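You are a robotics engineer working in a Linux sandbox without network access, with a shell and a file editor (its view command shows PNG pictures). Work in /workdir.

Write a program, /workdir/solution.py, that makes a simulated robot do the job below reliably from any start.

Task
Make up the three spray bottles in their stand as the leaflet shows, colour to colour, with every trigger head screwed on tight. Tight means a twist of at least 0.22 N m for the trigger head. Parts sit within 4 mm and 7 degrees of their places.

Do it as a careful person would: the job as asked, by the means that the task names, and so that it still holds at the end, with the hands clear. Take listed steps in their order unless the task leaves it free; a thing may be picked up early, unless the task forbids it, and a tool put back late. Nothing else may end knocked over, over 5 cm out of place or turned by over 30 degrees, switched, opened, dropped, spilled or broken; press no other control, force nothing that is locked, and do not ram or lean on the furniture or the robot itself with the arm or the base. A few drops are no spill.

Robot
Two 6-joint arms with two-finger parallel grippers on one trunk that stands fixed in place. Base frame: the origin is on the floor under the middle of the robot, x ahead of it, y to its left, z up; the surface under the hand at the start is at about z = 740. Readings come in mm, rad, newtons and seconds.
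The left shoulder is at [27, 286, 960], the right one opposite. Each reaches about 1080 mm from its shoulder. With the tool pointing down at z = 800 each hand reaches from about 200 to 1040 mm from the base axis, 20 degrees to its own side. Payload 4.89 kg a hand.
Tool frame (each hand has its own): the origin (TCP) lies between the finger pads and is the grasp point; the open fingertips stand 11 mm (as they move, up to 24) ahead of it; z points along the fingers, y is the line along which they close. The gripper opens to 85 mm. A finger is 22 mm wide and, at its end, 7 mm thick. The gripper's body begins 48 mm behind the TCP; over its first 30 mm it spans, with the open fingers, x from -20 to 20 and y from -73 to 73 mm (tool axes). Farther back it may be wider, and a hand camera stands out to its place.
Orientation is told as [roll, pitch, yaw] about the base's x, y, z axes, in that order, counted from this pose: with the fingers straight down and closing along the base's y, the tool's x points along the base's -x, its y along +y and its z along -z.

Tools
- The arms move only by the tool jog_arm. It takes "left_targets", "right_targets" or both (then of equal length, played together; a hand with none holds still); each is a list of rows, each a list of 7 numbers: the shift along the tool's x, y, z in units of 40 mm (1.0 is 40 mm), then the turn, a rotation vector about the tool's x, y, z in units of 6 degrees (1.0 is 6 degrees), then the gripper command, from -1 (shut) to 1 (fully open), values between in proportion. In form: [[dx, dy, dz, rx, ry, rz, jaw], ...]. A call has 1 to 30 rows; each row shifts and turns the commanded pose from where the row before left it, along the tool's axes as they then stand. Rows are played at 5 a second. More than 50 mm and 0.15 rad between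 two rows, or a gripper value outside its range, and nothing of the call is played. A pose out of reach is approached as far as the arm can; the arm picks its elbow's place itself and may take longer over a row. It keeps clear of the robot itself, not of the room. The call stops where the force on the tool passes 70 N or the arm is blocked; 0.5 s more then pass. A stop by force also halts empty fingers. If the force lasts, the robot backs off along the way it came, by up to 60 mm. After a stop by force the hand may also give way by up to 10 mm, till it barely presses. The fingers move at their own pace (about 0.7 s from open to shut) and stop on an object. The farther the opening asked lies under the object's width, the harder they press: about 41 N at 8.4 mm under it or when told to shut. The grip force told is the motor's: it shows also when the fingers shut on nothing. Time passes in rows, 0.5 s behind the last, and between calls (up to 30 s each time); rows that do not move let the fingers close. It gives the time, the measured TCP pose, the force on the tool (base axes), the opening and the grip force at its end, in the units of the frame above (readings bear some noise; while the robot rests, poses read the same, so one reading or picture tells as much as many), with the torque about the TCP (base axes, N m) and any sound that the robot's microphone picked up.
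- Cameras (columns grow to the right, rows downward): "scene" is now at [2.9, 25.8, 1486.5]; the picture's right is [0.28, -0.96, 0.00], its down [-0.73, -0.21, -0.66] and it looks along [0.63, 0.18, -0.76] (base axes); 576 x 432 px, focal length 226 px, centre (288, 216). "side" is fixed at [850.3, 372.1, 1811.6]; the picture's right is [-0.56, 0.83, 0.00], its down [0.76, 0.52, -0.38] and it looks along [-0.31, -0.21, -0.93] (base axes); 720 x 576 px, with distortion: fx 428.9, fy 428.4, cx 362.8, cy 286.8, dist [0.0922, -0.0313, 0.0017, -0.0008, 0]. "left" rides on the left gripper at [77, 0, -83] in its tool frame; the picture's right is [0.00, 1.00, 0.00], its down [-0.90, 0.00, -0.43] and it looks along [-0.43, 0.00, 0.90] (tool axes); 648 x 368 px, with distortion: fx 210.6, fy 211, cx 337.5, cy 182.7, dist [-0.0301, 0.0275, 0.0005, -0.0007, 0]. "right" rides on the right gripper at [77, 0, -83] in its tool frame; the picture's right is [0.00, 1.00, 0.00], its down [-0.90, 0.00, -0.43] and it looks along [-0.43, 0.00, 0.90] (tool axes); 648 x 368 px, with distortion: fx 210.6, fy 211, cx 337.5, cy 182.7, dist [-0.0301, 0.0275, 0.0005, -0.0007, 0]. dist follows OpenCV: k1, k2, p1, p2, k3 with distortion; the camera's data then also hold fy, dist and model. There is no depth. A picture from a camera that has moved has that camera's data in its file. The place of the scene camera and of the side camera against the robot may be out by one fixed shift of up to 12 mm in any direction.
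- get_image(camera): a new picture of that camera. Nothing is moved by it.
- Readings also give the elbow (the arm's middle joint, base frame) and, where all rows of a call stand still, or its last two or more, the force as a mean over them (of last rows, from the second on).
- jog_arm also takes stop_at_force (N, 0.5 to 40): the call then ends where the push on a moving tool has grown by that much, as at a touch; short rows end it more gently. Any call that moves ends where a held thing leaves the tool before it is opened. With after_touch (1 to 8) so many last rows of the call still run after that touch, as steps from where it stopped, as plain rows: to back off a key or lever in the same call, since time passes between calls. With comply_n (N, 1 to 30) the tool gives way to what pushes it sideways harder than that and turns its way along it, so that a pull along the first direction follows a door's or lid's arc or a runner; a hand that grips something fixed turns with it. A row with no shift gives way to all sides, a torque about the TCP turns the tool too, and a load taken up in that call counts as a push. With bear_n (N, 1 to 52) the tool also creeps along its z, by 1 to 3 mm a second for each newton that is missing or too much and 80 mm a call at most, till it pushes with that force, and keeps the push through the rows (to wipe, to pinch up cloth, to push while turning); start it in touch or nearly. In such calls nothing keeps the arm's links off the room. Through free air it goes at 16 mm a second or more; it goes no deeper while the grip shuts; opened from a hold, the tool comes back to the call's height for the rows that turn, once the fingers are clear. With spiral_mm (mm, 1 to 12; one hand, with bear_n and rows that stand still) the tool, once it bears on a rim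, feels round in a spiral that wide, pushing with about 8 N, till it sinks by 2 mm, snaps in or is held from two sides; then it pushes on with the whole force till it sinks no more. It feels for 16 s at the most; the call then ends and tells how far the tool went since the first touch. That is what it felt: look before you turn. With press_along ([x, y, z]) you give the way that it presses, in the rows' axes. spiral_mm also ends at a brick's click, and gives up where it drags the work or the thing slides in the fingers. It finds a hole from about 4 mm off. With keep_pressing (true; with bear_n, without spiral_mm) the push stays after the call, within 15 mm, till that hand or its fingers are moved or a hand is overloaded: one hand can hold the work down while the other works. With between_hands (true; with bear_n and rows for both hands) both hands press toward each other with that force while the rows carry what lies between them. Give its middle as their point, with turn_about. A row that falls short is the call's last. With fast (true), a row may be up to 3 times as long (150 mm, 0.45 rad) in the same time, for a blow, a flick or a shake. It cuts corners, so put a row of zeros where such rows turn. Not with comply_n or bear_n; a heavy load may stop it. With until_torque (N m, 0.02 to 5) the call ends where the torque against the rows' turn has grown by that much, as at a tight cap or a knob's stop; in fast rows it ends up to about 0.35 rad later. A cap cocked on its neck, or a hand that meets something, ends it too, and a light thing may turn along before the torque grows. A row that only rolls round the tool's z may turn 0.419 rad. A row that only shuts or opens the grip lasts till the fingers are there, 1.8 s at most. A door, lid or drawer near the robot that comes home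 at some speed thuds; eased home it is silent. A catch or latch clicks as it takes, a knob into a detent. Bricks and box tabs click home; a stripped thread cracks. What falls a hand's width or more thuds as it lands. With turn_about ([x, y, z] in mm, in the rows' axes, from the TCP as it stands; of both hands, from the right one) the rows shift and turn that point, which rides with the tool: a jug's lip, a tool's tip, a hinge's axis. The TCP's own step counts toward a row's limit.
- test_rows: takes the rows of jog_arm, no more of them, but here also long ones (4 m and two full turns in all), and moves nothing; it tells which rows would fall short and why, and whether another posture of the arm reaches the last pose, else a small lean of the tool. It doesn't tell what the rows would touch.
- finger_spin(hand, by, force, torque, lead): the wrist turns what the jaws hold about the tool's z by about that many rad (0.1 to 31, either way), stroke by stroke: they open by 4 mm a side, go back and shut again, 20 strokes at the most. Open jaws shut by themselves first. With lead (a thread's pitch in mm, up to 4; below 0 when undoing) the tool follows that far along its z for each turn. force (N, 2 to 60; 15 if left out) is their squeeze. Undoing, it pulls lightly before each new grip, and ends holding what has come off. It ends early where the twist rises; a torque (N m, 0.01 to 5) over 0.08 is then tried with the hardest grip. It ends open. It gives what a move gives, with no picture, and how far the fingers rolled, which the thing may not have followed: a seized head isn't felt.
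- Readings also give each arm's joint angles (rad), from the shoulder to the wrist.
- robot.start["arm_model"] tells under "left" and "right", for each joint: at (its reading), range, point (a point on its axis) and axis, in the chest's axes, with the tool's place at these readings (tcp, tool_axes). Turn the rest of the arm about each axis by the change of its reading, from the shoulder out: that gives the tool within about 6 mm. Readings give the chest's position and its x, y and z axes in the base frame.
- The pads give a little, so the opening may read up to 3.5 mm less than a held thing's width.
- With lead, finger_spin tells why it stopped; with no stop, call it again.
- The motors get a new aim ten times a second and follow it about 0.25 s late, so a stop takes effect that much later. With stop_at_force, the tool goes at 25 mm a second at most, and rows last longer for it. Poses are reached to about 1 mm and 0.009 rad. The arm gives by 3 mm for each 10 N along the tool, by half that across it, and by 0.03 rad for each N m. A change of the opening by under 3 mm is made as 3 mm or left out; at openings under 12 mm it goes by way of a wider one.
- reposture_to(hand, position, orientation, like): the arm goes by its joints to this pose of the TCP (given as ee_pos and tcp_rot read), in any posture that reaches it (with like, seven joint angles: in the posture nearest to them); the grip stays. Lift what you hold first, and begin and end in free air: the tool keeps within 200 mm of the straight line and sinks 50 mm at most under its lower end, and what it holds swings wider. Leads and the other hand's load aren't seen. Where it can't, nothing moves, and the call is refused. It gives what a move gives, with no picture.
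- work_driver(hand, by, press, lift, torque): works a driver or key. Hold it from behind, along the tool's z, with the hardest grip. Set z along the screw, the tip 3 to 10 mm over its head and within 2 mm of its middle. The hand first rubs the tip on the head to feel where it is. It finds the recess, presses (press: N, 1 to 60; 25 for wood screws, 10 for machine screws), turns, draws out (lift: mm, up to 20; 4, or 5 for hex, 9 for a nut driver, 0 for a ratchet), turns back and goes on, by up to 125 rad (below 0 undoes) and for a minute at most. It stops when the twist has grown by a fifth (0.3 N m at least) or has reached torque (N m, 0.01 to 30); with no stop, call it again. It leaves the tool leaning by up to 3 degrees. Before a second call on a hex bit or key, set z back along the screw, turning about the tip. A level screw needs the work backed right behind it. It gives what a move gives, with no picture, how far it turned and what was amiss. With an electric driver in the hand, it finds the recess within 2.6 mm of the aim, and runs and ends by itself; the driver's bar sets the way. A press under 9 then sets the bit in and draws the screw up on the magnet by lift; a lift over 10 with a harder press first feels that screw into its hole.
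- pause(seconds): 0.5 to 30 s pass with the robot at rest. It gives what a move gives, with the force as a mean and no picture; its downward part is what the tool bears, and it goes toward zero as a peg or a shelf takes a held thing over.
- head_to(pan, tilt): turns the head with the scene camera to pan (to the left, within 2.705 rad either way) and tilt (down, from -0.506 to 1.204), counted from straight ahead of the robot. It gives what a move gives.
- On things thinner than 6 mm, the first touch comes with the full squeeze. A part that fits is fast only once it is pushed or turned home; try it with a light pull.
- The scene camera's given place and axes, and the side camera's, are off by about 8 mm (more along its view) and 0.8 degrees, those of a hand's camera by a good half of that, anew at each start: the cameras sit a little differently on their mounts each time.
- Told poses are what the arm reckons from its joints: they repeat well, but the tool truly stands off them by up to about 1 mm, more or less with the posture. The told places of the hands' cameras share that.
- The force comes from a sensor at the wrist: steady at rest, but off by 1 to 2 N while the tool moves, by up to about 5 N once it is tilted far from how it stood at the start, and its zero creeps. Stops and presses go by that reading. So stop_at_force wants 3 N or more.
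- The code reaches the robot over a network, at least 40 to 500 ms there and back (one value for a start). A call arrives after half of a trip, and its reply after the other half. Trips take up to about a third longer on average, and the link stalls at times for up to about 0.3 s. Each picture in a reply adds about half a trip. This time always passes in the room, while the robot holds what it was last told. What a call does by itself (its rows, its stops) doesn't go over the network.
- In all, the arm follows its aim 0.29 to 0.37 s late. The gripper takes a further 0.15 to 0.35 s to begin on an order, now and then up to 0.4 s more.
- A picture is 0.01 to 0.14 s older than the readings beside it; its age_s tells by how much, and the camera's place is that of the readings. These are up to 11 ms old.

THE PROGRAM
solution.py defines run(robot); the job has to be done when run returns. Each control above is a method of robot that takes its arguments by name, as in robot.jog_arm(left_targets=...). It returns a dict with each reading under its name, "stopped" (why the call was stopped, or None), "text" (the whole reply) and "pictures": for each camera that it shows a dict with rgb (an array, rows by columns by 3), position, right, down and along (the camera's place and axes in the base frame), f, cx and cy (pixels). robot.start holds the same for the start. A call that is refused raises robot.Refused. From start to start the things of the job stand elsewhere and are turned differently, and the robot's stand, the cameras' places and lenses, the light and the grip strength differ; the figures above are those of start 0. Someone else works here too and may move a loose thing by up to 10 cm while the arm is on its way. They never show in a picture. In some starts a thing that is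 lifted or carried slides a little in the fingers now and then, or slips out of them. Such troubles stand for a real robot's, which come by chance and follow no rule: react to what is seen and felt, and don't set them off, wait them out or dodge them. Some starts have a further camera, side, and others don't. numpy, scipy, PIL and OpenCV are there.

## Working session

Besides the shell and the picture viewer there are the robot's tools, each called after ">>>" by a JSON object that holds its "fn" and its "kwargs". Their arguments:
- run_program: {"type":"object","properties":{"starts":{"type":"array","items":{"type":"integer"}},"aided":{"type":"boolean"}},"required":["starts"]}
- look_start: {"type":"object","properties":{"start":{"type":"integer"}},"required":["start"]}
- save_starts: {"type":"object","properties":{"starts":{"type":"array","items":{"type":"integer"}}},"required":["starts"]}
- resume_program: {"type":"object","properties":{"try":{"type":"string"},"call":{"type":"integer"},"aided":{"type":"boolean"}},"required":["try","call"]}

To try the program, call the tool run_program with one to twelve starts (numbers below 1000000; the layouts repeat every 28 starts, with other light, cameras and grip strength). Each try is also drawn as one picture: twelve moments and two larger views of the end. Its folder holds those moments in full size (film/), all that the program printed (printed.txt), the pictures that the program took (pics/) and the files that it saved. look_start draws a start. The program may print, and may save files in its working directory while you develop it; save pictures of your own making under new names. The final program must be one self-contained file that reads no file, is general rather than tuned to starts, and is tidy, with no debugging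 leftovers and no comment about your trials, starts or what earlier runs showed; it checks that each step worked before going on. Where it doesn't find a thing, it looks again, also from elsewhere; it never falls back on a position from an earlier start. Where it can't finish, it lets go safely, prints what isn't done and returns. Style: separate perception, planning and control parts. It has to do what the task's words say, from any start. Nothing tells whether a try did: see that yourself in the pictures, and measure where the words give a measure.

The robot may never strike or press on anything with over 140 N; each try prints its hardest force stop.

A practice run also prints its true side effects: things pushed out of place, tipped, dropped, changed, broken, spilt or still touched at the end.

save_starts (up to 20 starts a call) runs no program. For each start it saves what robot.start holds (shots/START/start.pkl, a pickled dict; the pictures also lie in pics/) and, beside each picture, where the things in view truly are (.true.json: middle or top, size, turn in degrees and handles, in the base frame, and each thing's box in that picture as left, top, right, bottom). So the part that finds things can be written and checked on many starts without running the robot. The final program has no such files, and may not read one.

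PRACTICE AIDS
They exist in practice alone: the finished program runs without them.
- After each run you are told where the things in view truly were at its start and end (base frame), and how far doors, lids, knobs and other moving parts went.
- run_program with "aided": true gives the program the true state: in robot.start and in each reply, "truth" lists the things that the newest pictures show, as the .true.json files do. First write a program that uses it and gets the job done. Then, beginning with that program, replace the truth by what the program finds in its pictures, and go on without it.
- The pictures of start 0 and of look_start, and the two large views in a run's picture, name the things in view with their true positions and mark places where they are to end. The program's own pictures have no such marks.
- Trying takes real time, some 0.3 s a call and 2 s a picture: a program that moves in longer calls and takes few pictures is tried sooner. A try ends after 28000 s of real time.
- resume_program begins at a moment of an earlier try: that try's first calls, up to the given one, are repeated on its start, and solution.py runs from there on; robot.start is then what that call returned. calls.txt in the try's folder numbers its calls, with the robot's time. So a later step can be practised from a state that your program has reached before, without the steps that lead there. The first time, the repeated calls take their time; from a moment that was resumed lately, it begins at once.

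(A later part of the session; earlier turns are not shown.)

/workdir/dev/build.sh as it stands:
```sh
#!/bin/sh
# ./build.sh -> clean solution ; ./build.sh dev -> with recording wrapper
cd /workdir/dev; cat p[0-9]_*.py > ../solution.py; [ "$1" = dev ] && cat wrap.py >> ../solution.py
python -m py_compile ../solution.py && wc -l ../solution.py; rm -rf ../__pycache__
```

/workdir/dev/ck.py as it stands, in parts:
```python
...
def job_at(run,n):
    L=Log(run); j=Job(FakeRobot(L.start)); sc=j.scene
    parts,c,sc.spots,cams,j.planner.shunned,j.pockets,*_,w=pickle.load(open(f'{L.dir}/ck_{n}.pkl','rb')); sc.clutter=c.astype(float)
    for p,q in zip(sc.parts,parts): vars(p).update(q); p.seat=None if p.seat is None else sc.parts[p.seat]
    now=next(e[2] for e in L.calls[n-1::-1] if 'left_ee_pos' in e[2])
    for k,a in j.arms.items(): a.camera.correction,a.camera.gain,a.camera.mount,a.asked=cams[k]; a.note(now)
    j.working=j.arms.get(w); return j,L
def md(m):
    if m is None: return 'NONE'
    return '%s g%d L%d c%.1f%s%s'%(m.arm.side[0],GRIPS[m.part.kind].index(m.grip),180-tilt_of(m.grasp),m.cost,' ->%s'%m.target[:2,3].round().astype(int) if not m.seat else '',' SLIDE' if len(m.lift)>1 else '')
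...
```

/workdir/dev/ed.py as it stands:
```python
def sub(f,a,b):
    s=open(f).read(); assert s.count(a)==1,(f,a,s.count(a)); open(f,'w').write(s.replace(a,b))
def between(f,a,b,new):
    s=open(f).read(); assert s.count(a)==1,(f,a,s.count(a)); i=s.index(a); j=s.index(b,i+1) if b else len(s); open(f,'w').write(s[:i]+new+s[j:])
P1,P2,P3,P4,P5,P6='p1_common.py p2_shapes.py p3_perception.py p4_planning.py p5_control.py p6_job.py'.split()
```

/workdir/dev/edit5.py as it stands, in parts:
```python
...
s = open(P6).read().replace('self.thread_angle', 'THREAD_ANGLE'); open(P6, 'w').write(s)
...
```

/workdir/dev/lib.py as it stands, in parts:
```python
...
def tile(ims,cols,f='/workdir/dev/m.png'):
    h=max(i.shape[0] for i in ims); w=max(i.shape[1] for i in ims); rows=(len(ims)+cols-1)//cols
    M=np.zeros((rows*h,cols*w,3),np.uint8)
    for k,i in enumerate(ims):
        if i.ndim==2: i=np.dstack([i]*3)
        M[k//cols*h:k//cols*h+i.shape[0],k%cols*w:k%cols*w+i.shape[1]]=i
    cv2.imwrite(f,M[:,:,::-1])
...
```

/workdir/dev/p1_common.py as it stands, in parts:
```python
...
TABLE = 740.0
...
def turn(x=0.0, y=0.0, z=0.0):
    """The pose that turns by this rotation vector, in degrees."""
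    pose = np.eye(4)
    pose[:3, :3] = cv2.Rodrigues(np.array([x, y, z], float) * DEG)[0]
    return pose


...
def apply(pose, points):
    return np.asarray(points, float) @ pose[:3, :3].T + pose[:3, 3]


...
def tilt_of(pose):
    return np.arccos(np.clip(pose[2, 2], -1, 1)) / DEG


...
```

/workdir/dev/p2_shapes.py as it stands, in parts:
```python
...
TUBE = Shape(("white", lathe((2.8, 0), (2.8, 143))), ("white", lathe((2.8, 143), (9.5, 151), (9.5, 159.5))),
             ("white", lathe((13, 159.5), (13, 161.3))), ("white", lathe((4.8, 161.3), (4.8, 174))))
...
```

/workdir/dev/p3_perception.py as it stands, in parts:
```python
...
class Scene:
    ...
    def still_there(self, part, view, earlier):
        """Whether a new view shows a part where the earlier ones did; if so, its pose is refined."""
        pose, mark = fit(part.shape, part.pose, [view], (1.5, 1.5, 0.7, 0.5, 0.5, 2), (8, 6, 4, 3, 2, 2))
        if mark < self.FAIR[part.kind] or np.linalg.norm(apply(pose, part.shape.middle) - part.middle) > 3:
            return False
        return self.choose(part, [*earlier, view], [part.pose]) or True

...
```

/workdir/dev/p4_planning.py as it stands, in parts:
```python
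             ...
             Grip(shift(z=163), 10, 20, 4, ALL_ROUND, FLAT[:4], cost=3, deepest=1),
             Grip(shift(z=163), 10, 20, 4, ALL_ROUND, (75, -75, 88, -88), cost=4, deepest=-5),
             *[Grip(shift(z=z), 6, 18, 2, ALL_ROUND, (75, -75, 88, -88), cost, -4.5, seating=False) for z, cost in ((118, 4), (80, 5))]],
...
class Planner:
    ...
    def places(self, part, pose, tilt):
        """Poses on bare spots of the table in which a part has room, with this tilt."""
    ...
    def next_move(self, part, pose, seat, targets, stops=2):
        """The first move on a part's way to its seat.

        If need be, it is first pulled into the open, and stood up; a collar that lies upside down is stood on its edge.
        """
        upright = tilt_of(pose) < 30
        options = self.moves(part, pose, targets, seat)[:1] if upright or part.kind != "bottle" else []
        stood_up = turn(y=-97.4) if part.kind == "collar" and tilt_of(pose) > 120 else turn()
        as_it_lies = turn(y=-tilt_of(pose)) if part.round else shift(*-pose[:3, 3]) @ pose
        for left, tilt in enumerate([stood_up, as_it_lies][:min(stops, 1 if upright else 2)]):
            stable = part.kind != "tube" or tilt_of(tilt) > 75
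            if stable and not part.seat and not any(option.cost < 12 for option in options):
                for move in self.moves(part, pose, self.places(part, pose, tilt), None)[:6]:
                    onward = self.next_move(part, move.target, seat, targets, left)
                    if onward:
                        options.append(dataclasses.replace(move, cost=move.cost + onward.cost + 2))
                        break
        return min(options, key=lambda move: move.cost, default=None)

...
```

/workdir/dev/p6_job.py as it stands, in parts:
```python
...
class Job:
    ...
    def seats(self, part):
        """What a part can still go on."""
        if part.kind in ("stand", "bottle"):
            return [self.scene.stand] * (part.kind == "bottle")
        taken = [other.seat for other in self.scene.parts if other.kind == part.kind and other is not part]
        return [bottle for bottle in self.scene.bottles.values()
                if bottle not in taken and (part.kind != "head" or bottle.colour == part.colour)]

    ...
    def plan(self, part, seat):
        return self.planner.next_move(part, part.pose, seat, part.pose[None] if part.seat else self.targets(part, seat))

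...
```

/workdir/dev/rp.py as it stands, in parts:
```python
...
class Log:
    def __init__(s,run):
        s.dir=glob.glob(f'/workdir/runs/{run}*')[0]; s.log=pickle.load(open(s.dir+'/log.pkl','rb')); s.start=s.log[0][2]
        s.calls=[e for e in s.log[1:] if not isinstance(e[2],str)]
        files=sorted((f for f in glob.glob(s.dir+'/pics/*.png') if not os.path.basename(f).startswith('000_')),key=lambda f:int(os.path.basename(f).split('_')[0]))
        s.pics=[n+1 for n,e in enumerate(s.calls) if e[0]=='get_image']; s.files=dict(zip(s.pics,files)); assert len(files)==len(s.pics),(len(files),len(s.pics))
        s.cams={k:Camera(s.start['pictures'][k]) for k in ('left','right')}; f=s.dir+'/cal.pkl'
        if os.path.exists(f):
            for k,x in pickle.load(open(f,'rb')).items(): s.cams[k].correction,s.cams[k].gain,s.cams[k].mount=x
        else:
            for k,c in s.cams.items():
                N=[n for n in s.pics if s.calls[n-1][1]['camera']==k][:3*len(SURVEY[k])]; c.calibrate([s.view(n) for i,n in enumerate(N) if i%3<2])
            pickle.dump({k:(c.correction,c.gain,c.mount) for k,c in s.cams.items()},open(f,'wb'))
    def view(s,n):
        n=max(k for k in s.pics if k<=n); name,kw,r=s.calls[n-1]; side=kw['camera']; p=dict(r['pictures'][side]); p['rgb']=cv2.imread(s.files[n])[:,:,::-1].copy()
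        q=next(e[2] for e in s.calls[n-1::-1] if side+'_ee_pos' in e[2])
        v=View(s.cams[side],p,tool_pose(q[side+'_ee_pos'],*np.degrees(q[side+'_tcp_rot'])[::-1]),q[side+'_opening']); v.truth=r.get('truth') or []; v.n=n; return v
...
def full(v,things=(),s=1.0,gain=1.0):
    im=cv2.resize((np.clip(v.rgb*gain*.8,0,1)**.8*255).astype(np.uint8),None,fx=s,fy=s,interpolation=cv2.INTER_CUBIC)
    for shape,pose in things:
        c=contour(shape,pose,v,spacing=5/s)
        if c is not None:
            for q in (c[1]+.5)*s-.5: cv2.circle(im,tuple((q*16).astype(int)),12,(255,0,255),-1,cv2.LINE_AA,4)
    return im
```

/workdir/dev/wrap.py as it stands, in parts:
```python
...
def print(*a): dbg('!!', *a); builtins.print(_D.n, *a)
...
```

>>> {"fn": "resume_program", "kwargs": {"try": "024_start50", "call": 565, "aided": true}}

```text
start 50: the program ran to its end; ended at 1911 s after 479 calls; force stops 0; side effects: none; picture: runs/025_start50/film.png
truly, at the start (base frame, mm): bottle stand middle [583.0, 105.0, 763.0], turned -88.0 degrees; washroom refill bottle middle [574.0, 447.0, 834.0], turned -87.0 degrees; warning collar middle [473.0, -23.0, 745.0], turned 55.0 degrees; dip tube middle [510.0, -293.0, 835.0], turned -87.0 degrees; glass refill bottle middle [826.0, 465.0, 826.0], turned 88.0 degrees; warning collar middle [732.0, 462.0, 751.0], turned -78.0 degrees; dip tube middle [605.0, -288.0, 835.0], turned -87.0 degrees; counter refill bottle middle [496.0, 177.0, 762.0], turned 17.0 degrees; warning collar middle [693.0, 292.0, 750.0], turned 31.0 degrees; dip tube middle [700.0, -284.0, 835.0], turned -87.0 degrees; trigger head middle [795.0, -199.0, 757.0], turned 3.0 degrees; trigger head middle [456.0, -171.0, 762.0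], turned 140.0 degrees; trigger head middle [599.0, -182.0, 782.0], turned -177.0 degrees; cistern block box middle [710.0, -385.0, 781.0], turned -86.0 degrees; cistern block box middle [800.0, -380.0, 781.0], turned -96.0 degrees; yellow display tray left front ear middle [661.0, -539.0, 741.0], turned to 0.0 degrees (shut 90.0, open 0.0)
truly, at the end (base frame, mm): bottle stand middle [583.0, 105.0, 763.0], turned -88.0 degrees; washroom refill bottle middle [577.0, 219.0, 839.0], turned -88.0 degrees; warning collar middle [587.0, -11.0, 899.0], turned 54.0 degrees; dip tube middle [578.0, 220.0, 854.0], turned -84.0 degrees; glass refill bottle middle [582.0, 105.0, 839.0], turned 91.0 degrees; warning collar middle [581.0, 105.0, 899.0], turned -117.0 degrees; dip tube middle [587.0, -10.0, 854.0], turned -57.0 degrees; counter refill bottle middle [587.0, -11.0, 839.0], turned 91.0 degrees; warning collar middle [577.0, 218.0, 899.0], turned 33.0 degrees; dip tube middle [582.0, 105.0, 854.0], turned 1.0 degrees; trigger head middle [561.0, 218.0, 940.0], turned -88.0 degrees; trigger head middle [566.0, 104.0, 940.0], turned -86.0 degrees; trigger head middle [570.0, -11.0, 940.0], turned -88.0 degrees
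truly, parts that move: yellow display tray left front ear turns from 90 (shut) to 0 (open) degrees: 0 at the start, 0 to 0 on the way, 0 at the end
588 tube: it isn't between the fingers; trying again
608 tube: it isn't between the fingers; trying again
659 tube: the grip failed; trying again
1044 All three bottles are made up.
calls 1044 robot s 1911 real s 1445
```

```bash
cd /workdir; grep -v "twist\|stopped in row" runs/025_start50/dbg.txt | cut -c1-165; ls runs/025_start50/pics | head -8 | tr '\n' ' '; head -2 runs/025_start50/calls.txt
```

```text
565 0 CK tube
576 1017 close tube True 0.57 [719.5  79.2 749. ] y129 t87 err [-0.5 -0.8  1. ] (y-40 t87)
577 1017 PICK tube right g3 L88 cost 13.5 -> [653.  16.] 
581 1029  still True 0.55 0.56 [719.5  79.4 748.8] y134 t87 err [-0.5 -0.6  0.8] (y-40 t87)
584 1035  still True 0.51 0.53 [719.4  79.6 748.5] y133 t86 err [-0.6 -0.4  0.5] (y-40 t87)
587 1040  still False 0.14 [719.4  79.6 748.5] y133 t86 err [-0.6 -0.4  0.5] (y-40 t87)
588 1042 !! tube: it isn't between the fingers; trying again
588 1042 CK tube
596 1060 close tube True 0.58 [719.8  79.3 748.9] y138 t87 err [-0.2 -0.7  0.9] (y-40 t87)
597 1060 PICK tube right g3 L88 cost 13.6 -> [653.  16.] 
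601 1073  still True 0.53 0.53 [719.7  79.8 748.4] y142 t86 err [-0.3 -0.2  0.4] (y-40 t87)
604 1079  still True 0.45 0.46 [719.5  80.  749.8] y130 t85 err [-0.5 -0.   1.8] (y-40 t87)
607 1084  still False 0.10 [719.5  80.  749.8] y130 t85 err [-0.5 -0.   1.8] (y-40 t87)
608 1086 !! tube: it isn't between the fingers; trying again
608 1086 CK tube
616 1104 close tube True 0.58 [719.6  79.2 748.9] y123 t87 err [-0.4 -0.8  0.9] (y-40 t87)
617 1104 PICK tube right g3 L88 cost 13.6 -> [653.  16.] 
621 1117  still True 0.45 0.51 [719.6  79.7 748.5] y118 t86 err [-0.4 -0.3  0.5] (y-40 t87)
624 1123  still True 0.39 0.49 [719.6  79.9 749. ] y122 t86 err [-0.4 -0.1  1. ] (y-40 t87)
627 1128  still True 0.37 0.46 [719.5  79.9 749.5] y122 t86 err [-0.5 -0.1  1.5] (y-40 t87)
634 1142  put o 5.6 rel target [0.2 0.9 2.1]
636 1145 CK tube
645 1160 close tube True 0.58 [695.7  91.  749.9] y135 t86 err [-0.3 -1.   1.9] (y-29 t87)
645 1160 PICK tube left g1 L60 cost 5.1 -> blue bottle 
649 1171  still True 0.57 0.58 [695.5  90.8 749.1] y140 t87 err [-0.5 -1.2  1.1] (y-29 t87)
652 1178  still True 0.60 0.58 [695.7  91.  748.9] y136 t87 err [-0.3 -1.   0.9] (y-29 t87)
656 1184  still True 0.61 0.57 [695.8  91.3 748.8] y136 t87 err [-0.2 -0.7  0.8] (y-29 t87)
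659 1188 !! tube: the grip failed; trying again
659 1188 CK tube
667 1196 close tube True 0.61 [690.   88.6 748.9] y125 t87 err [-0.   0.6  0.9] (y-33 t87)
668 1196 PICK tube left g1 L60 cost 6.6 -> blue bottle 
672 1202  still True 0.60 0.61 [690.   88.5 748.9] y114 t87 err [-0.   0.5  0.9] (y-33 t87)
675 1209  still True 0.61 0.61 [689.9  88.5 748.8] y114 t87 err [-0.1  0.5  0.8] (y-33 t87)
678 1214  still True 0.60 0.60 [690.1  88.7 749. ] y103 t87 err [0.1 0.7 1. ] (y-33 t87)
685 1225  seat blue bottle True  [582.4 105.  838.6] y94 t0 err [-0.6  1.  -0.4] (y94 t0)
693 1236  frame 0.60 [-0.4 -0.6 -1. ] sight [-0.58  0.77 -0.27] y [-0.9   0.44 -0.  ]
693 1236  held 0.48 0.56 (22 fits) d [-0.1 -0.3  0.5] [ 0.1 -0.6 -0.1] [ 583.1  106.5 1024.4] y139 t0 err [ 1.1  0.5 -0.6] (y10 t0)
697 1254  put o 10.1 rel target [-0.6  0.5 -0.5]
700 1256  sits True 0.42 [582.4 105.1 852.9] y139 t0 err [ 0.4  0.1 -1.1] (y11 t0)
700 1256 CK green head
709 1269 close green head True 0.79 0.77 [ 598.3 -183.   778.7] y-177 t0 err [-0.7 -1.  -3.3] (y-177 t0)
710 1269 PICK green head right g0 L0 cost 0.3 -> green bottle 
714 1279  still True 0.73 0.67 0.63 [ 598.7 -183.1  778.6] y-178 t0 err [-0.3 -1.1 -3.4] (y-177 t0)
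717 1285  still True 0.67 0.52 0.53 [ 598.8 -183.3  779.1] y-178 t0 err [-0.2 -1.3 -2.9] (y-177 t0)
720 1290  still True 0.65 0.53 0.47 [ 598.8 -183.3  779.4] y-178 t0 err [-0.2 -1.3 -2.6] (y-177 t0)
728 1302  seat green bottle True 0.58 [587.4  -9.7 838.3] y-87 t0 err [ 0.4  0.3 -0.7] (y92 t0)
737 1312  frame 0.55 [ 0.  -0.3  1. ] sight [ 0.12 -0.95 -0.28] y [-0.18  0.98 -0.01]
737 1312  held 0.28 0.49 (22 fits) d [-0.1 -0.  -3. ] [-0.1 -1.9 -0.3] [ 572.7  -12.6 1016.4] y-79 t2 err [ 1.7 -0.6 -1.6] (y-79 t1)
741 1324  put o 27.7 rel target [ 1.3 -0.  -0.6]
744 1327  sits True 0.54 [572.1 -12.3 945.3] y-79 t0 err [ 1.1  0.7 -0.7] (y-79 t0)
744 1327 CK green head
754 1342 close green head True 0.81 0.80 [571.6 -12.9 945.8] y-79 t0 err [ 0.6  0.1 -0.2] (y-79 t0)
754 1342 PICK green head left g0 L0 cost 0.0 -> green bottle 
758 1350  still True 0.51 0.74 0.73 [571.6 -12.8 946. ] y-79 t0 err [0.6 0.2 0. ] (y-79 t0)
761 1356  still True 0.58 0.69 0.68 [571.4 -12.8 945.6] y-79 t0 err [ 0.4  0.2 -0.4] (y-79 t0)
764 1361  still True 0.35 0.62 0.61 [571.5 -12.7 945.8] y-79 t0 err [ 0.5  0.3 -0.2] (y-79 t0)
773 1372  ANEW -5.4
810 1461  sits True 0.78 [571.3 -10.5 940.3] y-88 t0 err [1.3 0.5 0.3] (y-88 t0)
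810 1461 SCREWED green head turned 739.6 True [571.3 -10.5 940.3] y-88 t0 err [1.3 0.5 0.3] (y-88 t0)
810 1461 CK red head
822 1479 close red head True 0.69 [ 793.4 -198.6  757. ] y73 t89 err [-1.6  0.4  0. ] (y3 t88)
823 1479 PICK red head right g2 L62 cost 3.1 -> red bottle 
828 1491  still True 0.72 0.64 [ 793.7 -198.5  756.6] y75 t89 err [-1.3  0.5 -0.4] (y3 t88)
831 1498  still True 0.53 0.60 [ 793.9 -198.4  756.9] y75 t89 err [-1.1  0.6 -0.1] (y3 t88)
834 1503  still True 0.39 0.56 [ 794.1 -198.4  756.7] y73 t89 err [-0.9  0.6 -0.3] (y3 t88)
842 1518  seat red bottle True 0.65 [577.1 219.9 838. ] y93 t0 err [-0.9 -0.1 -1. ] (y-88 t0)
851 1528  frame 0.56 [ 1.  -0.4  1.2] sight [ 0.78  0.39 -0.5 ] y [-0.78 -0.63 -0.  ]
851 1528  held 0.46 0.51 (22 fits) d [ 0.2  0.2 -0.1] [ 0.5 -0.2  0.2] [ 566.4  210.4 1014.6] y-51 t0 err [ 1.4  0.4 -1.4] (y-53 t1)
855 1540  put o 34.7 rel target [ 0.3 -0.9 -0.7]
858 1543  sits True 0.57 [565.4 209.8 945. ] y-49 t0 err [ 1.4  0.8 -1. ] (y-51 t0)
858 1543 CK red head
869 1558 close red head True 0.76 0.76 [564.8 209.2 945.9] y-51 t0 err [ 0.8  0.2 -0.1] (y-51 t0)
869 1558 PICK red head left g0 L0 cost 0.0 -> red bottle 
873 1566  still True 0.59 0.73 0.71 [564.9 209.4 946.5] y-50 t0 err [0.9 0.4 0.5] (y-51 t0)
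876 1572  still True 0.63 0.70 0.69 [565.  209.5 946.5] y-50 t0 err [1.  0.5 0.5] (y-51 t0)
879 1577  still True 0.53 0.66 0.64 [564.9 209.5 946.3] y-50 t0 err [0.9 0.5 0.3] (y-51 t0)
887 1586  ANEW -32.6
929 1691  sits True 0.61 [561.5 218.9 940.6] y-88 t0 err [0.5 0.9 0.6] (y-88 t0)
929 1691 SCREWED red head turned 740.0 True [561.5 218.9 940.6] y-88 t0 err [0.5 0.9 0.6] (y-88 t0)
929 1691 CK blue head
939 1704 close blue head True 0.59 [ 453.7 -172.   761. ] y124 t89 err [-1.3 -0.  -1. ] (y141 t90)
940 1704 PICK blue head right g2 L62 cost 3.3 -> blue bottle 
944 1714  still True 0.65 0.55 [ 454.2 -171.8  760.2] y124 t89 err [-0.8  0.2 -1.8] (y141 t90)
947 1720  still True 0.53 0.52 [ 454.6 -171.5  759.8] y123 t89 err [-0.4  0.5 -2.2] (y141 t90)
950 1725  still True 0.48 0.49 [ 454.7 -171.3  760.2] y123 t90 err [-1.3  0.7 -1.8] (y114 t90)
957 1737  seat blue bottle True 0.46 [583.1 105.  837.8] y96 t0 err [ 0.1  1.  -1.2] (y94 t0)
966 1746  frame 0.34 [-1.2 -0.6  1.8] sight [ 0.02 -0.94 -0.33] y [ 0.06  1.   -0.  ]
966 1746  held 0.45 0.62 (22 fits) d [0.2 0.1 1.7] [ 0.2  1.3 -0.3] [ 584.8  120.8 1012.1] y177 t1 err [ 1.8 -1.2 -1.9] (y177 t1)
970 1758  put o 34.7 rel target [ 1.1  0.  -0.8]
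973 1760  sits True 0.30 [583.4 120.9 944.8] y179 t0 err [ 1.4 -1.1 -1.2] (y179 t0)
973 1760 CK blue head
982 1775 close blue head True 0.75 0.71 [582.8 121.5 946.5] y179 t0 err [ 0.8 -0.5  0.5] (y179 t0)
982 1775 PICK blue head left g0 L0 cost 0.0 -> blue bottle 
986 1779  still True 0.68 0.73 0.69 [582.8 121.4 946.7] y179 t0 err [ 0.8 -0.6  0.7] (y179 t0)
989 1786  still True 0.66 0.70 0.67 [582.9 121.4 946.8] y179 t0 err [ 0.9 -0.6  0.8] (y179 t0)
992 1791  still True 0.66 0.66 0.63 [582.9 121.5 946.3] y179 t0 err [ 0.9 -0.5  0.3] (y179 t0)
1001 1801  ANEW 96.9
1042 1906  sits True 0.58 [567.3 105.3 940.2] y-87 t0 err [1.3 1.3 0.2] (y-86 t0)
1042 1906 SCREWED blue head turned 739.3 True [567.3 105.3 940.2] y-87 t0 err [1.3 1.3 0.2] (y-86 t0)
1044 1911 !! All three bottles are made up.
1002_right.json 1002_right.png 1004_right.json 1004_right.png 1006_right.json 1006_right.png 1011_right.json 1011_right.png 1 1.7 s jog_arm
2 3.0 s jog_arm
```

```bash
cd /workdir/dev; ls ../runs/025_start50/pics/*.png | sed 's/.*\///' | sort -n | sed -n '1,8p' | tr '\n' ' '; python3 - <<'E'
from ed import *
sub(P4,"(75, -75, 88, -88), cost=4, deepest=-5)","(75, -75, 88, -88), cost=1.5, deepest=-5)")
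sub('rp.py',"s.files=dict(zip(s.pics,files)); assert len(files)==len(s.pics),(len(files),len(s.pics))","""s.files={}; d=s.dir; s.notes=[e[1] for e in s.log if e[2]=='note'] if 0 else [e[1] for e in s.log if isinstance(e[2],str) and e[2]=='note']
        while 1:
            for f in glob.glob(d+'/pics/*.png'): s.files.setdefault(int(os.path.basename(f).split('_')[0]),f)
            if not os.path.exists(d+'/base.txt'): break
            d='/workdir/runs/'+open(d+'/base.txt').read()""")
E
cat > t1.py <<'E'
from ck import *
L=Log('025_start50'); j,_=job_at('025_start50',588); c=[c for c in j.scene.tubes if not c.done][0]
tile([full(L.view(n),[(TUBE,c.pose)],2)[:,460:900] for n in (584,587,607,627)],4)
E
OMP_NUM_THREADS=1 python3 t1.py
```

```text
621_left.png 629_right.png 631_right.png 633_right.png 638_right.png 641_right.png 644_right.png 650_right.png Traceback (most recent call last):
  File "/workdir/dev/t1.py", line 2, in <module>
    L=Log('025_start50'); j,_=job_at('025_start50',588); c=[c for c in j.scene.tubes if not c.done][0]
  File "/workdir/dev/rp.py", line 17, in __init__
    N=[n for n in s.pics if s.calls[n-1][1]['camera']==k][:3*len(SURVEY[k])]; c.calibrate([s.view(n) for i,n in enumerate(N) if i%3<2])
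                                                                                           ~~~~~~^^^
  File "/workdir/dev/rp.py", line 20, in view
    n=max(k for k in s.pics if k<=n); name,kw,r=s.calls[n-1]; side=kw['camera']; p=dict(r['pictures'][side]); p['rgb']=cv2.imread(s.files[n])[:,:,::-1].copy()
                                                                                                                                  ~~~~~~~^^^
KeyError: 54
```

View /workdir/dev/m.png

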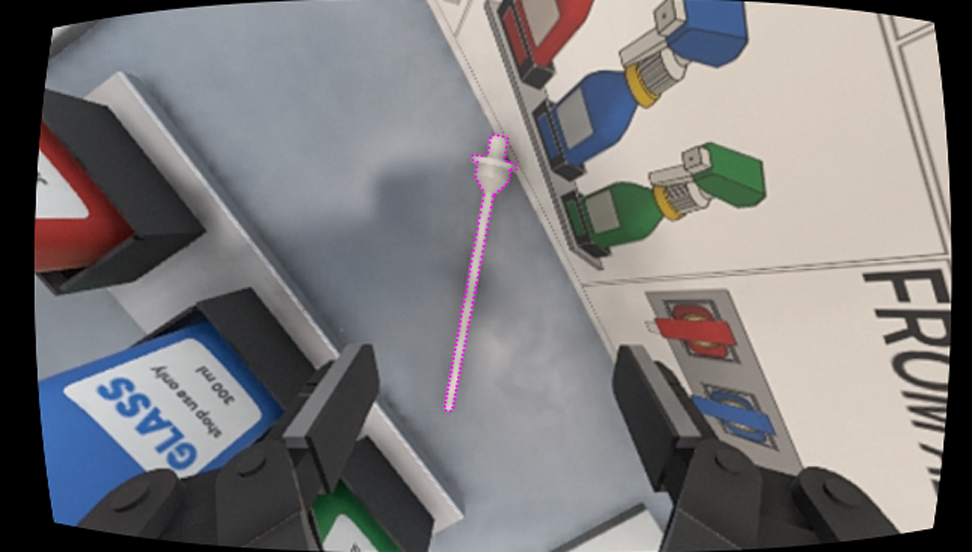

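```bash
cd /workdir/dev; python3 - <<'E'
from ed import *
between('rp.py',"        while 1:","        s.cams=","""        def mapped(d):
            fs=sorted((f for f in glob.glob(d+'/pics/*.png') if not os.path.basename(f).startswith('000_')),key=lambda f:int(os.path.basename(f).split('_')[0]))
            ns=[int(l.split()[0]) for l in open(d+'/calls.txt') if 'get_image' in l]; m=dict(zip(ns[::-1],fs[::-1]))
            return {**mapped('/workdir/runs/'+open(d+'/base.txt').read()),**m} if os.path.exists(d+'/base.txt') else m
        s.files=mapped(s.dir)
""")
E
OMP_NUM_THREADS=1 python3 t1.py && echo ok
```

```text
ok
```

View /workdir/dev/m.png

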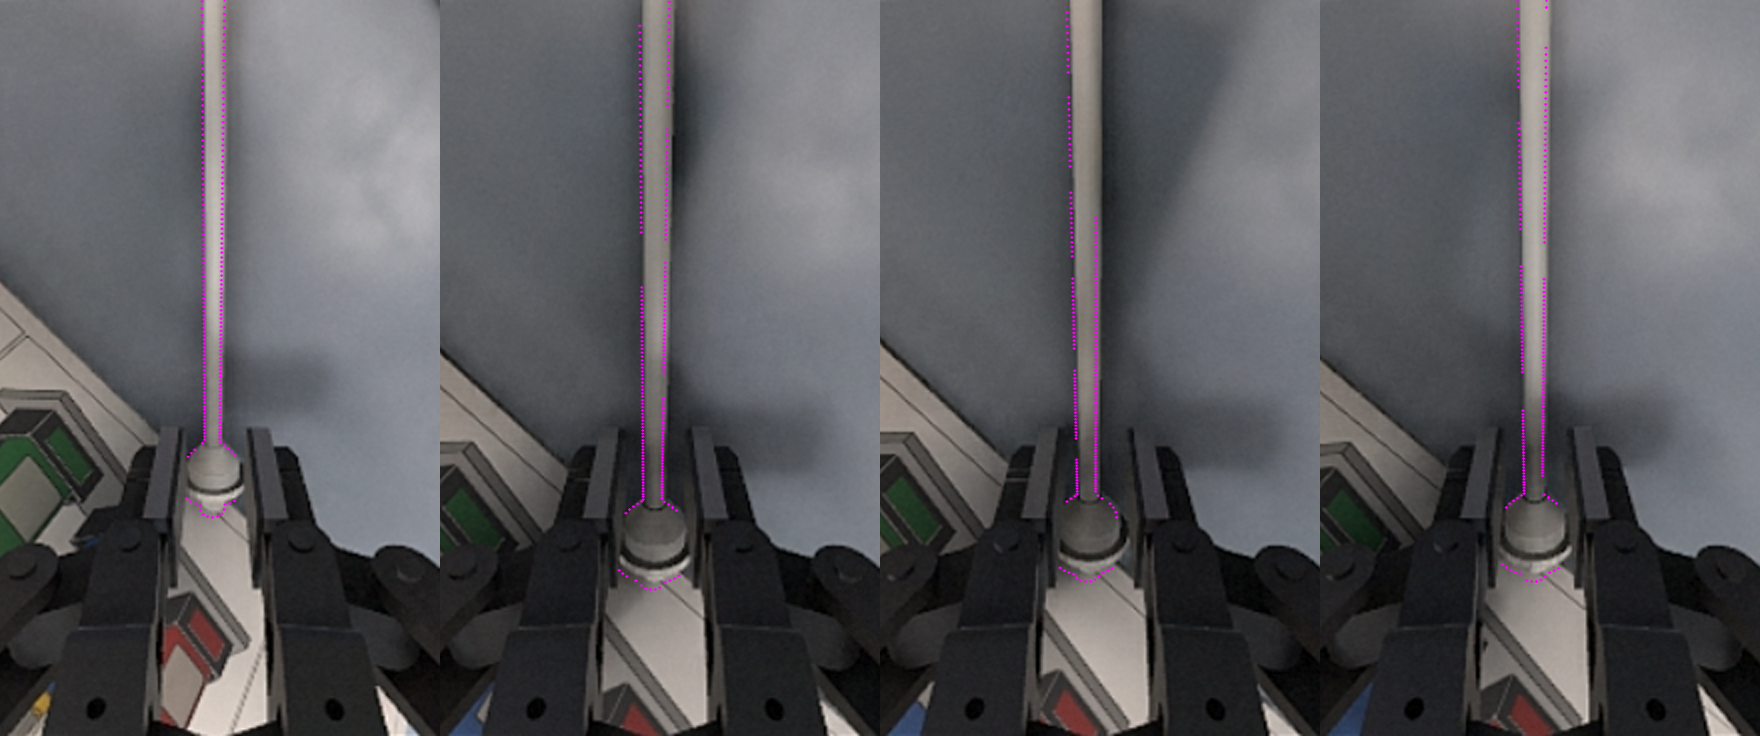

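```bash
cd /workdir/dev; python3 - <<'E'
from ed import *
sub(P3,"        if mark < self.FAIR[part.kind] or np.linalg","        least = self.FAIR[part.kind] * (0.55 if part.kind == \"tube\" else 1)\n        if mark < least or np.linalg")
E
./build.sh dev
```

```text
2022 ../solution.py
```

>>> {"fn": "resume_program", "kwargs": {"try": "024_start54", "call": 520, "aided": true}}

```text
start 54: the program ran to its end; ended at 2006 s after 327 calls; force stops 0; side effects: none; picture: runs/026_start54/film.png
truly, at the start (base frame, mm): bottle stand middle [415.0, 70.0, 763.0], turned -110.0 degrees; washroom refill bottle middle [435.0, 405.0, 834.0], turned -90.0 degrees; warning collar middle [240.0, 319.0, 745.0], turned -63.0 degrees; dip tube middle [314.0, -319.0, 835.0], turned -96.0 degrees; glass refill bottle middle [758.0, 318.0, 826.0], turned 8.0 degrees; warning collar middle [665.0, 318.0, 745.0], turned -140.0 degrees; dip tube middle [408.0, -328.0, 835.0], turned -96.0 degrees; counter refill bottle middle [391.0, 280.0, 834.0], turned -171.0 degrees; warning collar middle [256.0, 456.0, 745.0], turned 157.0 degrees; dip tube middle [503.0, -337.0, 835.0], turned -96.0 degrees; trigger head middle [517.0, -198.0, 765.0], turned 84.0 degrees; trigger head middle [242.0, -217.0, 759.0], turned -176.0 degrees; trigger head middle [390.0, -248.0, 782.0], turned -166.0 degrees; cistern block box middle [560.0, -435.0, 781.0], turned -86.0 degrees; yellow display tray left front ear middle [511.0, -589.0, 741.0], turned to 0.0 degrees (shut 90.0, open 0.0); spray leaflet middle [736.0, 43.0, 873.0], turned -87.0 degrees
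truly, at the end (base frame, mm): bottle stand middle [415.0, 70.0, 763.0], turned -110.0 degrees; washroom refill bottle middle [453.0, 178.0, 839.0], turned -110.0 degrees; warning collar middle [415.0, 68.0, 899.0], turned -118.0 degrees; dip tube middle [314.0, -319.0, 835.0], turned -96.0 degrees; glass refill bottle middle [415.0, 69.0, 839.0], turned -110.0 degrees; warning collar middle [377.0, -38.0, 899.0], turned 176.0 degrees; dip tube middle [408.0, -328.0, 835.0], turned -96.0 degrees; counter refill bottle middle [376.0, -38.0, 839.0], turned 70.0 degrees; warning collar middle [289.0, 136.0, 746.0], turned 21.0 degrees; dip tube middle [503.0, -337.0, 835.0], turned -96.0 degrees; trigger head middle [517.0, -198.0, 765.0], turned 84.0 degrees; trigger head middle [242.0, -217.0, 759.0], turned -176.0 degrees; trigger head middle [390.0, -248.0, 782.0], turned -166.0 degrees; bleach ticket middle [486.0, 672.0, 771.0], turned -90.0 degrees; small bathroom cleaner bottle middle [616.0, 778.0, 829.0], turned 96.0 degrees; floor cleaner ticket middle [534.0, 768.0, 771.0], turned -90.0 degrees
truly, parts that move: yellow display tray left front ear turns from 90 (shut) to 0 (open) degrees: 0 at the start, 0 to 0 on the way, 0 at the end; yellow display tray front wall turns from 90 (shut) to 0 (open) degrees: 0 at the start, 0 to 0 on the way, 0 at the end
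571 collar: no room to take it; trying again
578 collar: no room to take it; trying again
585 collar: no room to take it; trying again
592 collar: no room to take it; trying again
599 collar: no room to take it; trying again
655 collar: no way there; trying again
670 collar: no room to take it; trying again
721 collar: no room to take it; trying again
760 collar: no room to take it; trying again
845 collar: it has been moved; trying again
845 Giving up: the collars could not all be fitted
847 Not done: red head, blue head, green head, collar, tube, tube, tube
calls 847 robot s 2006 real s 1986
```

```bash
cd /workdir; grep -v "twist\|stopped in row" runs/026_start54/dbg.txt | cut -c1-175
```

```text
520 0 CK collar
530 988 close collar True 0.05 0.73 [516.6 238.9 749. ] y132 t176 err [-0.4 -0.1  3. ] (y96 t180)
531 988 PICK collar left g2 L165 cost 8.3 -> [276.  70.] 
535 1002  still True 0.71 0.74 0.65 [517.2 238.6 748.2] y139 t173 err [ 0.2 -0.4  2.2] (y96 t180)
538 1009  still True 0.52 0.71 0.57 [517.1 238.8 746.6] y170 t178 err [ 0.1 -0.2  0.6] (y96 t180)
542 1016  still True 0.76 0.72 0.52 [517.  238.8 746. ] y-90 t179 err [ 0.  -0.2 -0. ] (y96 t180)
548 1032  held 0.10 0.78 (11 fits) d [ 0.4 -0.3  5.9] [ 0.1 -1.  -0.1] [273.7  64.3 794.5] y135 t99 err [ 0.7 -0.7 -0.5] (y-37 t98)
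550 1038  put o 42.3 rel target [-0.2  0.7 -0.5]
552 1042 CK collar
564 1064 close collar True 0.08 0.82 (16 fits) [264.5  51.1 747.9] y-93 t174
571 1071 close collar True 0.77 0.73 [264.5  51.1 749.1] y-94 t171
571 1071 !! collar: no room to take it; trying again
571 1071 CK collar
578 1108 close collar True 0.76 0.74 [264.7  51.2 749.1] y-149 t170
578 1108 !! collar: no room to take it; trying again
578 1108 CK collar
585 1146 close collar True 0.76 0.76 [264.8  51.3 748.5] y170 t172
585 1146 !! collar: no room to take it; trying again
585 1146 CK collar
592 1183 close collar True 0.75 0.64 [264.4  51.2 747.2] y-123 t176
592 1183 !! collar: no room to take it; trying again
592 1183 CK collar
599 1220 close collar True 0.71 0.64 [265.   51.3 746.9] y123 t177
599 1220 !! collar: no room to take it; trying again
599 1220 CK collar
607 1258 close collar True 0.76 0.64 [265.3  51.  746.4] y107 t178
611 1297 PICK collar left g2 L180 cost 11.2 -> [339. 112.] 
614 1304  still True 0.76 0.70 0.60 [265.2  51.  746.7] y130 t177
617 1312  still True 0.70 0.68 0.57 [265.2  51.1 747.1] y128 t178
620 1318  still True 0.74 0.70 0.52 [265.3  51.1 747.1] y83 t178
625 1325  held 0.62 0.81 (11 fits) d [ 0.2 -0.2  2.2] [ 0.  -1.1  0. ] [338.8 110.3 780.7] y55 t179 err [ 0.8 -0.7 -0.3] (y-67 t178)
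627 1332  put o 43.5 rel target [ 0.  -0.3 -0.9]
629 1335 CK collar
637 1352 close collar True 0.74 0.76 [339.2 111.9 748.6] y98 t173 err [ 0.2 -0.1  2.6] (y-67 t180)
641 1369 PICK collar right g2 L150 cost 6.7 -> [570. 175.] 
645 1378  still True 0.64 0.78 0.58 [339.2 112.  746.4] y111 t178 err [ 0.2 -0.   0.4] (y-67 t180)
648 1386  still True 0.76 0.77 0.53 [339.2 112.  746.1] y96 t179 err [ 0.2 -0.   0.1] (y-67 t180)
651 1392  still True 0.76 0.75 0.50 [339.3 112.  746. ] y66 t179 err [0.3 0.  0. ] (y-67 t180)
654 1397 test_rows right hand would fall short: row 7 (row 7: the arm would meet the other arm; short by 7.0 mm and 0.0 rad; another posture of the arm reaches the last pose)
655 1397 test_rows right hand would fall short: row 7 (row 7: the arm would meet the other arm; short by 9.0 mm and 0.0 rad; another posture of the arm reaches the last pose)
655 1397 !! collar: no way there; trying again
658 1400  held 0.67 0.86 (11 fits) d [-1.2  0.5  2.7] [-0.  -0.6  0.2] [341.2 110.2 780.2] y100 t180 err [ 1.2 -0.8 -0.8] (y-69 t180)
660 1406  put o 43.2 rel target [-0.1  0.5 -1.4]
662 1410 CK collar
670 1434 close collar True 0.83 0.77 [337.5 113.9 748.7] y-104 t172 err [-0.5 -0.1  2.7] (y-69 t180)
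670 1434 !! collar: no room to take it; trying again
670 1434 CK collar
677 1471 close collar True 0.77 0.76 [337.6 113.8 748.9] y-57 t171 err [-0.4 -0.2  2.9] (y-69 t180)
681 1510 PICK collar left g2 L165 cost 24.6 -> [255.   7.] 
685 1519  still True 0.57 0.75 0.66 [337.4 113.3 747.5] y28 t178 err [-0.6 -0.7  1.5] (y-69 t180)
688 1527  still True 0.72 0.78 0.59 [337.5 113.2 747.4] y-129 t179 err [-0.5 -0.8  1.4] (y-69 t180)
691 1533  still True 0.68 0.74 0.54 [337.6 113.2 747. ] y-147 t179 err [-0.4 -0.8  1. ] (y-69 t180)
696 1543  held 0.71 0.85 (11 fits) d [-1.  -0.4  1.8] [ 0.  -1.3 -0.1] [254.6   5.2 795.4] y-120 t99 err [ 0.6 -0.8 -0.6] (y-29 t98)
698 1549  put o 43.5 rel target [ 0.   0.5 -0.6]
700 1552 CK collar
708 1563 close collar True 0.00 0.75 (14 fits) [233.1 -21.8 754.6] y69 t15
715 1570 close collar True 0.75 0.78 [233.9 -22.1 749.6] y124 t171
716 1570 test_rows left hand would fall short: row 28 (row 28: the arm would meet the robot's body; short by 12.0 mm and 0.0 rad; no clear posture reaches the last pose from h
717 1570 test_rows left hand would fall short: row 28 (row 28: the arm would meet the robot's body; short by 12.0 mm and 0.0 rad; no clear posture reaches the last pose from h
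718 1570 test_rows left hand would fall short: row 28 (row 28: the arm would meet the robot's body; short by 12.0 mm and 0.0 rad; no clear posture reaches the last pose from h
719 1570 test_rows left hand would fall short: row 28 (row 28: the arm would meet the robot's body; short by 12.0 mm and 0.0 rad; no clear posture reaches the last pose from h
720 1570 test_rows left hand would fall short: row 28 (row 28: the arm would meet the robot's body; short by 12.0 mm and 0.0 rad; no clear posture reaches the last pose from h
721 1570 test_rows left hand would fall short: row 28 (row 28: the arm would meet the robot's body; short by 12.0 mm and 0.0 rad; no clear posture reaches the last pose from h
721 1570 !! collar: no room to take it; trying again
721 1570 CK collar
728 1680 close collar True 0.82 0.78 [233.6 -22.2 750.3] y74 t172
731 1701 PICK collar right g2 L165 cost 11.7 -> [255.   7.] 
735 1710  still True 0.63 0.75 0.70 [233.6 -22.  749.2] y78 t171
738 1718  still True 0.45 0.66 0.60 [233.6 -21.9 748.1] y49 t173
741 1724  still True 0.42 0.59 0.51 [233.6 -21.6 746. ] y-66 t179
746 1730  held 0.40 0.58 (11 fits) d [-3.2  0.4  3.8] [-0.1  6.2 -0.1] [255.9   7.9 779.9] y110 t177 err [ 0.9 -0.1 -2.1] (y-46 t175)
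748 1736  put o 42.9 rel target [ 0.3 -0.8 -1.7]
750 1739 CK collar
760 1762 close collar True 0.74 0.71 [255.    5.4 748.6] y105 t177
760 1762 !! collar: no room to take it; trying again
760 1762 CK collar
768 1803 close collar True 0.78 0.62 [254.2   5.3 747.6] y-11 t179
769 1803 PICK collar left g2 L180 cost 11.2 -> [339. 112.] 
773 1831  still True 0.80 0.79 0.62 [254.2   5.3 747.5] y-9 t179
776 1838  still True 0.74 0.78 0.58 [254.2   5.3 747.3] y-39 t179
779 1844  still True 0.75 0.75 0.53 [254.4   5.  746.5] y-64 t179
785 1854  held 0.74 0.81 (11 fits) d [-0.2 -0.2 -0.1] [ 0. -0. -0.] [339.7 110.8 782.5] y-8 t179 err [0.7 0.8 1.5] (y-23 t179)
787 1859  put o 43.5 rel target [ 0.  -0.2  0.8]
789 1863 CK collar
797 1878 close collar True 0.74 0.78 [339.9 111.  748.6] y46 t173 err [0.9 0.  2.6] (y-23 t180)
798 1878 PICK collar left g2 L165 cost 8.1 -> [276.  70.] 
803 1897  still True 0.64 0.74 0.71 [339.9 111.  747.3] y39 t177 err [0.9 0.  1.3] (y-23 t180)
806 1904  still True 0.70 0.72 0.55 [339.9 111.  746.4] y39 t178 err [ 0.9 -0.   0.4] (y-23 t180)
809 1910  still True 0.63 0.69 0.48 [340.  110.9 746.1] y31 t179 err [ 1.  -0.1  0.1] (y-23 t180)
814 1920  held 0.72 0.85 (11 fits) d [ 0.  -0.4  1.8] [ 0.1 -2.3 -0.1] [275.7  69.  795.7] y150 t100 err [-0.3 -1.  -1.3] (y-6 t99)
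816 1926  put o 43.2 rel target [-0.1 -0.6 -1.5]
818 1930 CK collar
828 1950 close collar True 0.10 0.72 (18 fits) [257.7  50.2 749.1] y-84 t170 err [-0.3  1.2  3.1] (y22 t180)
835 1958 close collar True 0.75 0.64 [257.3  49.7 746.2] y31 t179 err [-0.7  0.7  0.2] (y22 t180)
838 1983 PICK collar left g2 L180 cost 11.2 -> [339. 112.] 
841 1990  still True 0.77 0.70 0.54 [257.2  49.2 747.1] y-59 t177 err [-0.8  0.2  1.1] (y22 t180)
844 1997  still False 0.00 [257.2  49.2 747.1] y-59 t177 err [-31.8 -86.8   1.1] (y21 t180)
845 2000 !! collar: it has been moved; trying again
845 2000 !! Giving up: the collars could not all be fitted
847 2006 !! Not done: red head, blue head, green head, collar, tube, tube, tube
```

```bash
cd /workdir/dev; python3 - <<'E'
from ed import *
sub(P4,"a collar that lies upside down is stood on its edge.","a collar that lies upside down is set on its rim,\n        so far over that it drops the right way up.")
sub(P4,"turn(y=-97.4)","turn(y=-65)")
E
cat > map.py <<'E'
from ck import *
def scene_map(j,s=0.9,extra=()):
    sc=j.scene; W,H=int(1510*s),int(850*s); im=np.full((H,W,3),255,np.uint8); px=lambda p:(int((950-p[1])*s),int((1000-p[0])*s))
    c=sc.clutter[np.argsort(sc.clutter[:,2])]; col=cv2.applyColorMap(np.clip((c[:,2]-TABLE)*1.3,0,255).astype(np.uint8)[:,None],cv2.COLORMAP_JET)[:,0,::-1]
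    for p,k in zip(c,col): cv2.circle(im,px(p),1,tuple(map(int,k)),-1)
    for p in sc.spots: cv2.circle(im,px(p),3,(0,160,0) if p[2]>42 else (220,160,0) if p[2]>32 else (200,200,200),-1)
    for p in sc.parts:
        if p.pose is not None: cv2.polylines(im,[cv2.convexHull(np.array([px(q) for q in apply(p.pose,p.shape.vertices)]))],True,(255,0,255),1)
    for p in extra: cv2.circle(im,px(p),9,(0,0,0),2)
    return im
if __name__=='__main__':
    j,L=job_at(sys.argv[1],int(sys.argv[2])); c=[c for c in j.scene.parts[1:] if not c.done and c.troubles][0]
    pl=j.planner.places(c,c.pose,turn(y=-65)); tile([scene_map(j,extra=pl[:,:3,3])],1)
    import cProfile,pstats; pr=cProfile.Profile(); pr.enable(); m=j.plan(c,j.seats(c)[0]); pr.disable(); print(md(m),m and tilt_of(m.target)); pstats.Stats(pr).sort_stats('cumtime').print_stats(9)
E
OMP_NUM_THREADS=1 python3 map.py 026_start54 571 2>&1 | cut -c1-150 | grep -v '^$'
```

```text
NONE None
         410816 function calls (410802 primitive calls) in 17.202 seconds
   Ordered by: cumulative time
   List reduced from 184 to 9 due to restriction <9>
   ncalls  tottime  percall  cumtime  percall filename:lineno(function)
        1    0.000    0.000   17.202   17.202 /workdir/dev/p6_job.py:191(plan)
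      7/1    0.006    0.001   17.201   17.201 /workdir/dev/p4_planning.py:323(next_move)
       15    0.140    0.009   16.943    1.130 /workdir/dev/p4_planning.py:277(moves)
      110    0.010    0.000   16.368    0.149 /workdir/dev/p4_planning.py:254(price_handling)
      220    0.031    0.000   16.349    0.074 /workdir/dev/p4_planning.py:237(price)
       58    0.129    0.002   16.202    0.279 /workdir/dev/p4_planning.py:201(room)
     2215   15.535    0.007   15.606    0.007 /workdir/dev/p4_planning.py:197(distances)
      696    0.192    0.000    0.457    0.001 /workdir/dev/p4_planning.py:90(segment_distances)
    20962    0.406    0.000    0.406    0.000 {method 'reduce' of 'numpy.ufunc' objects}
```

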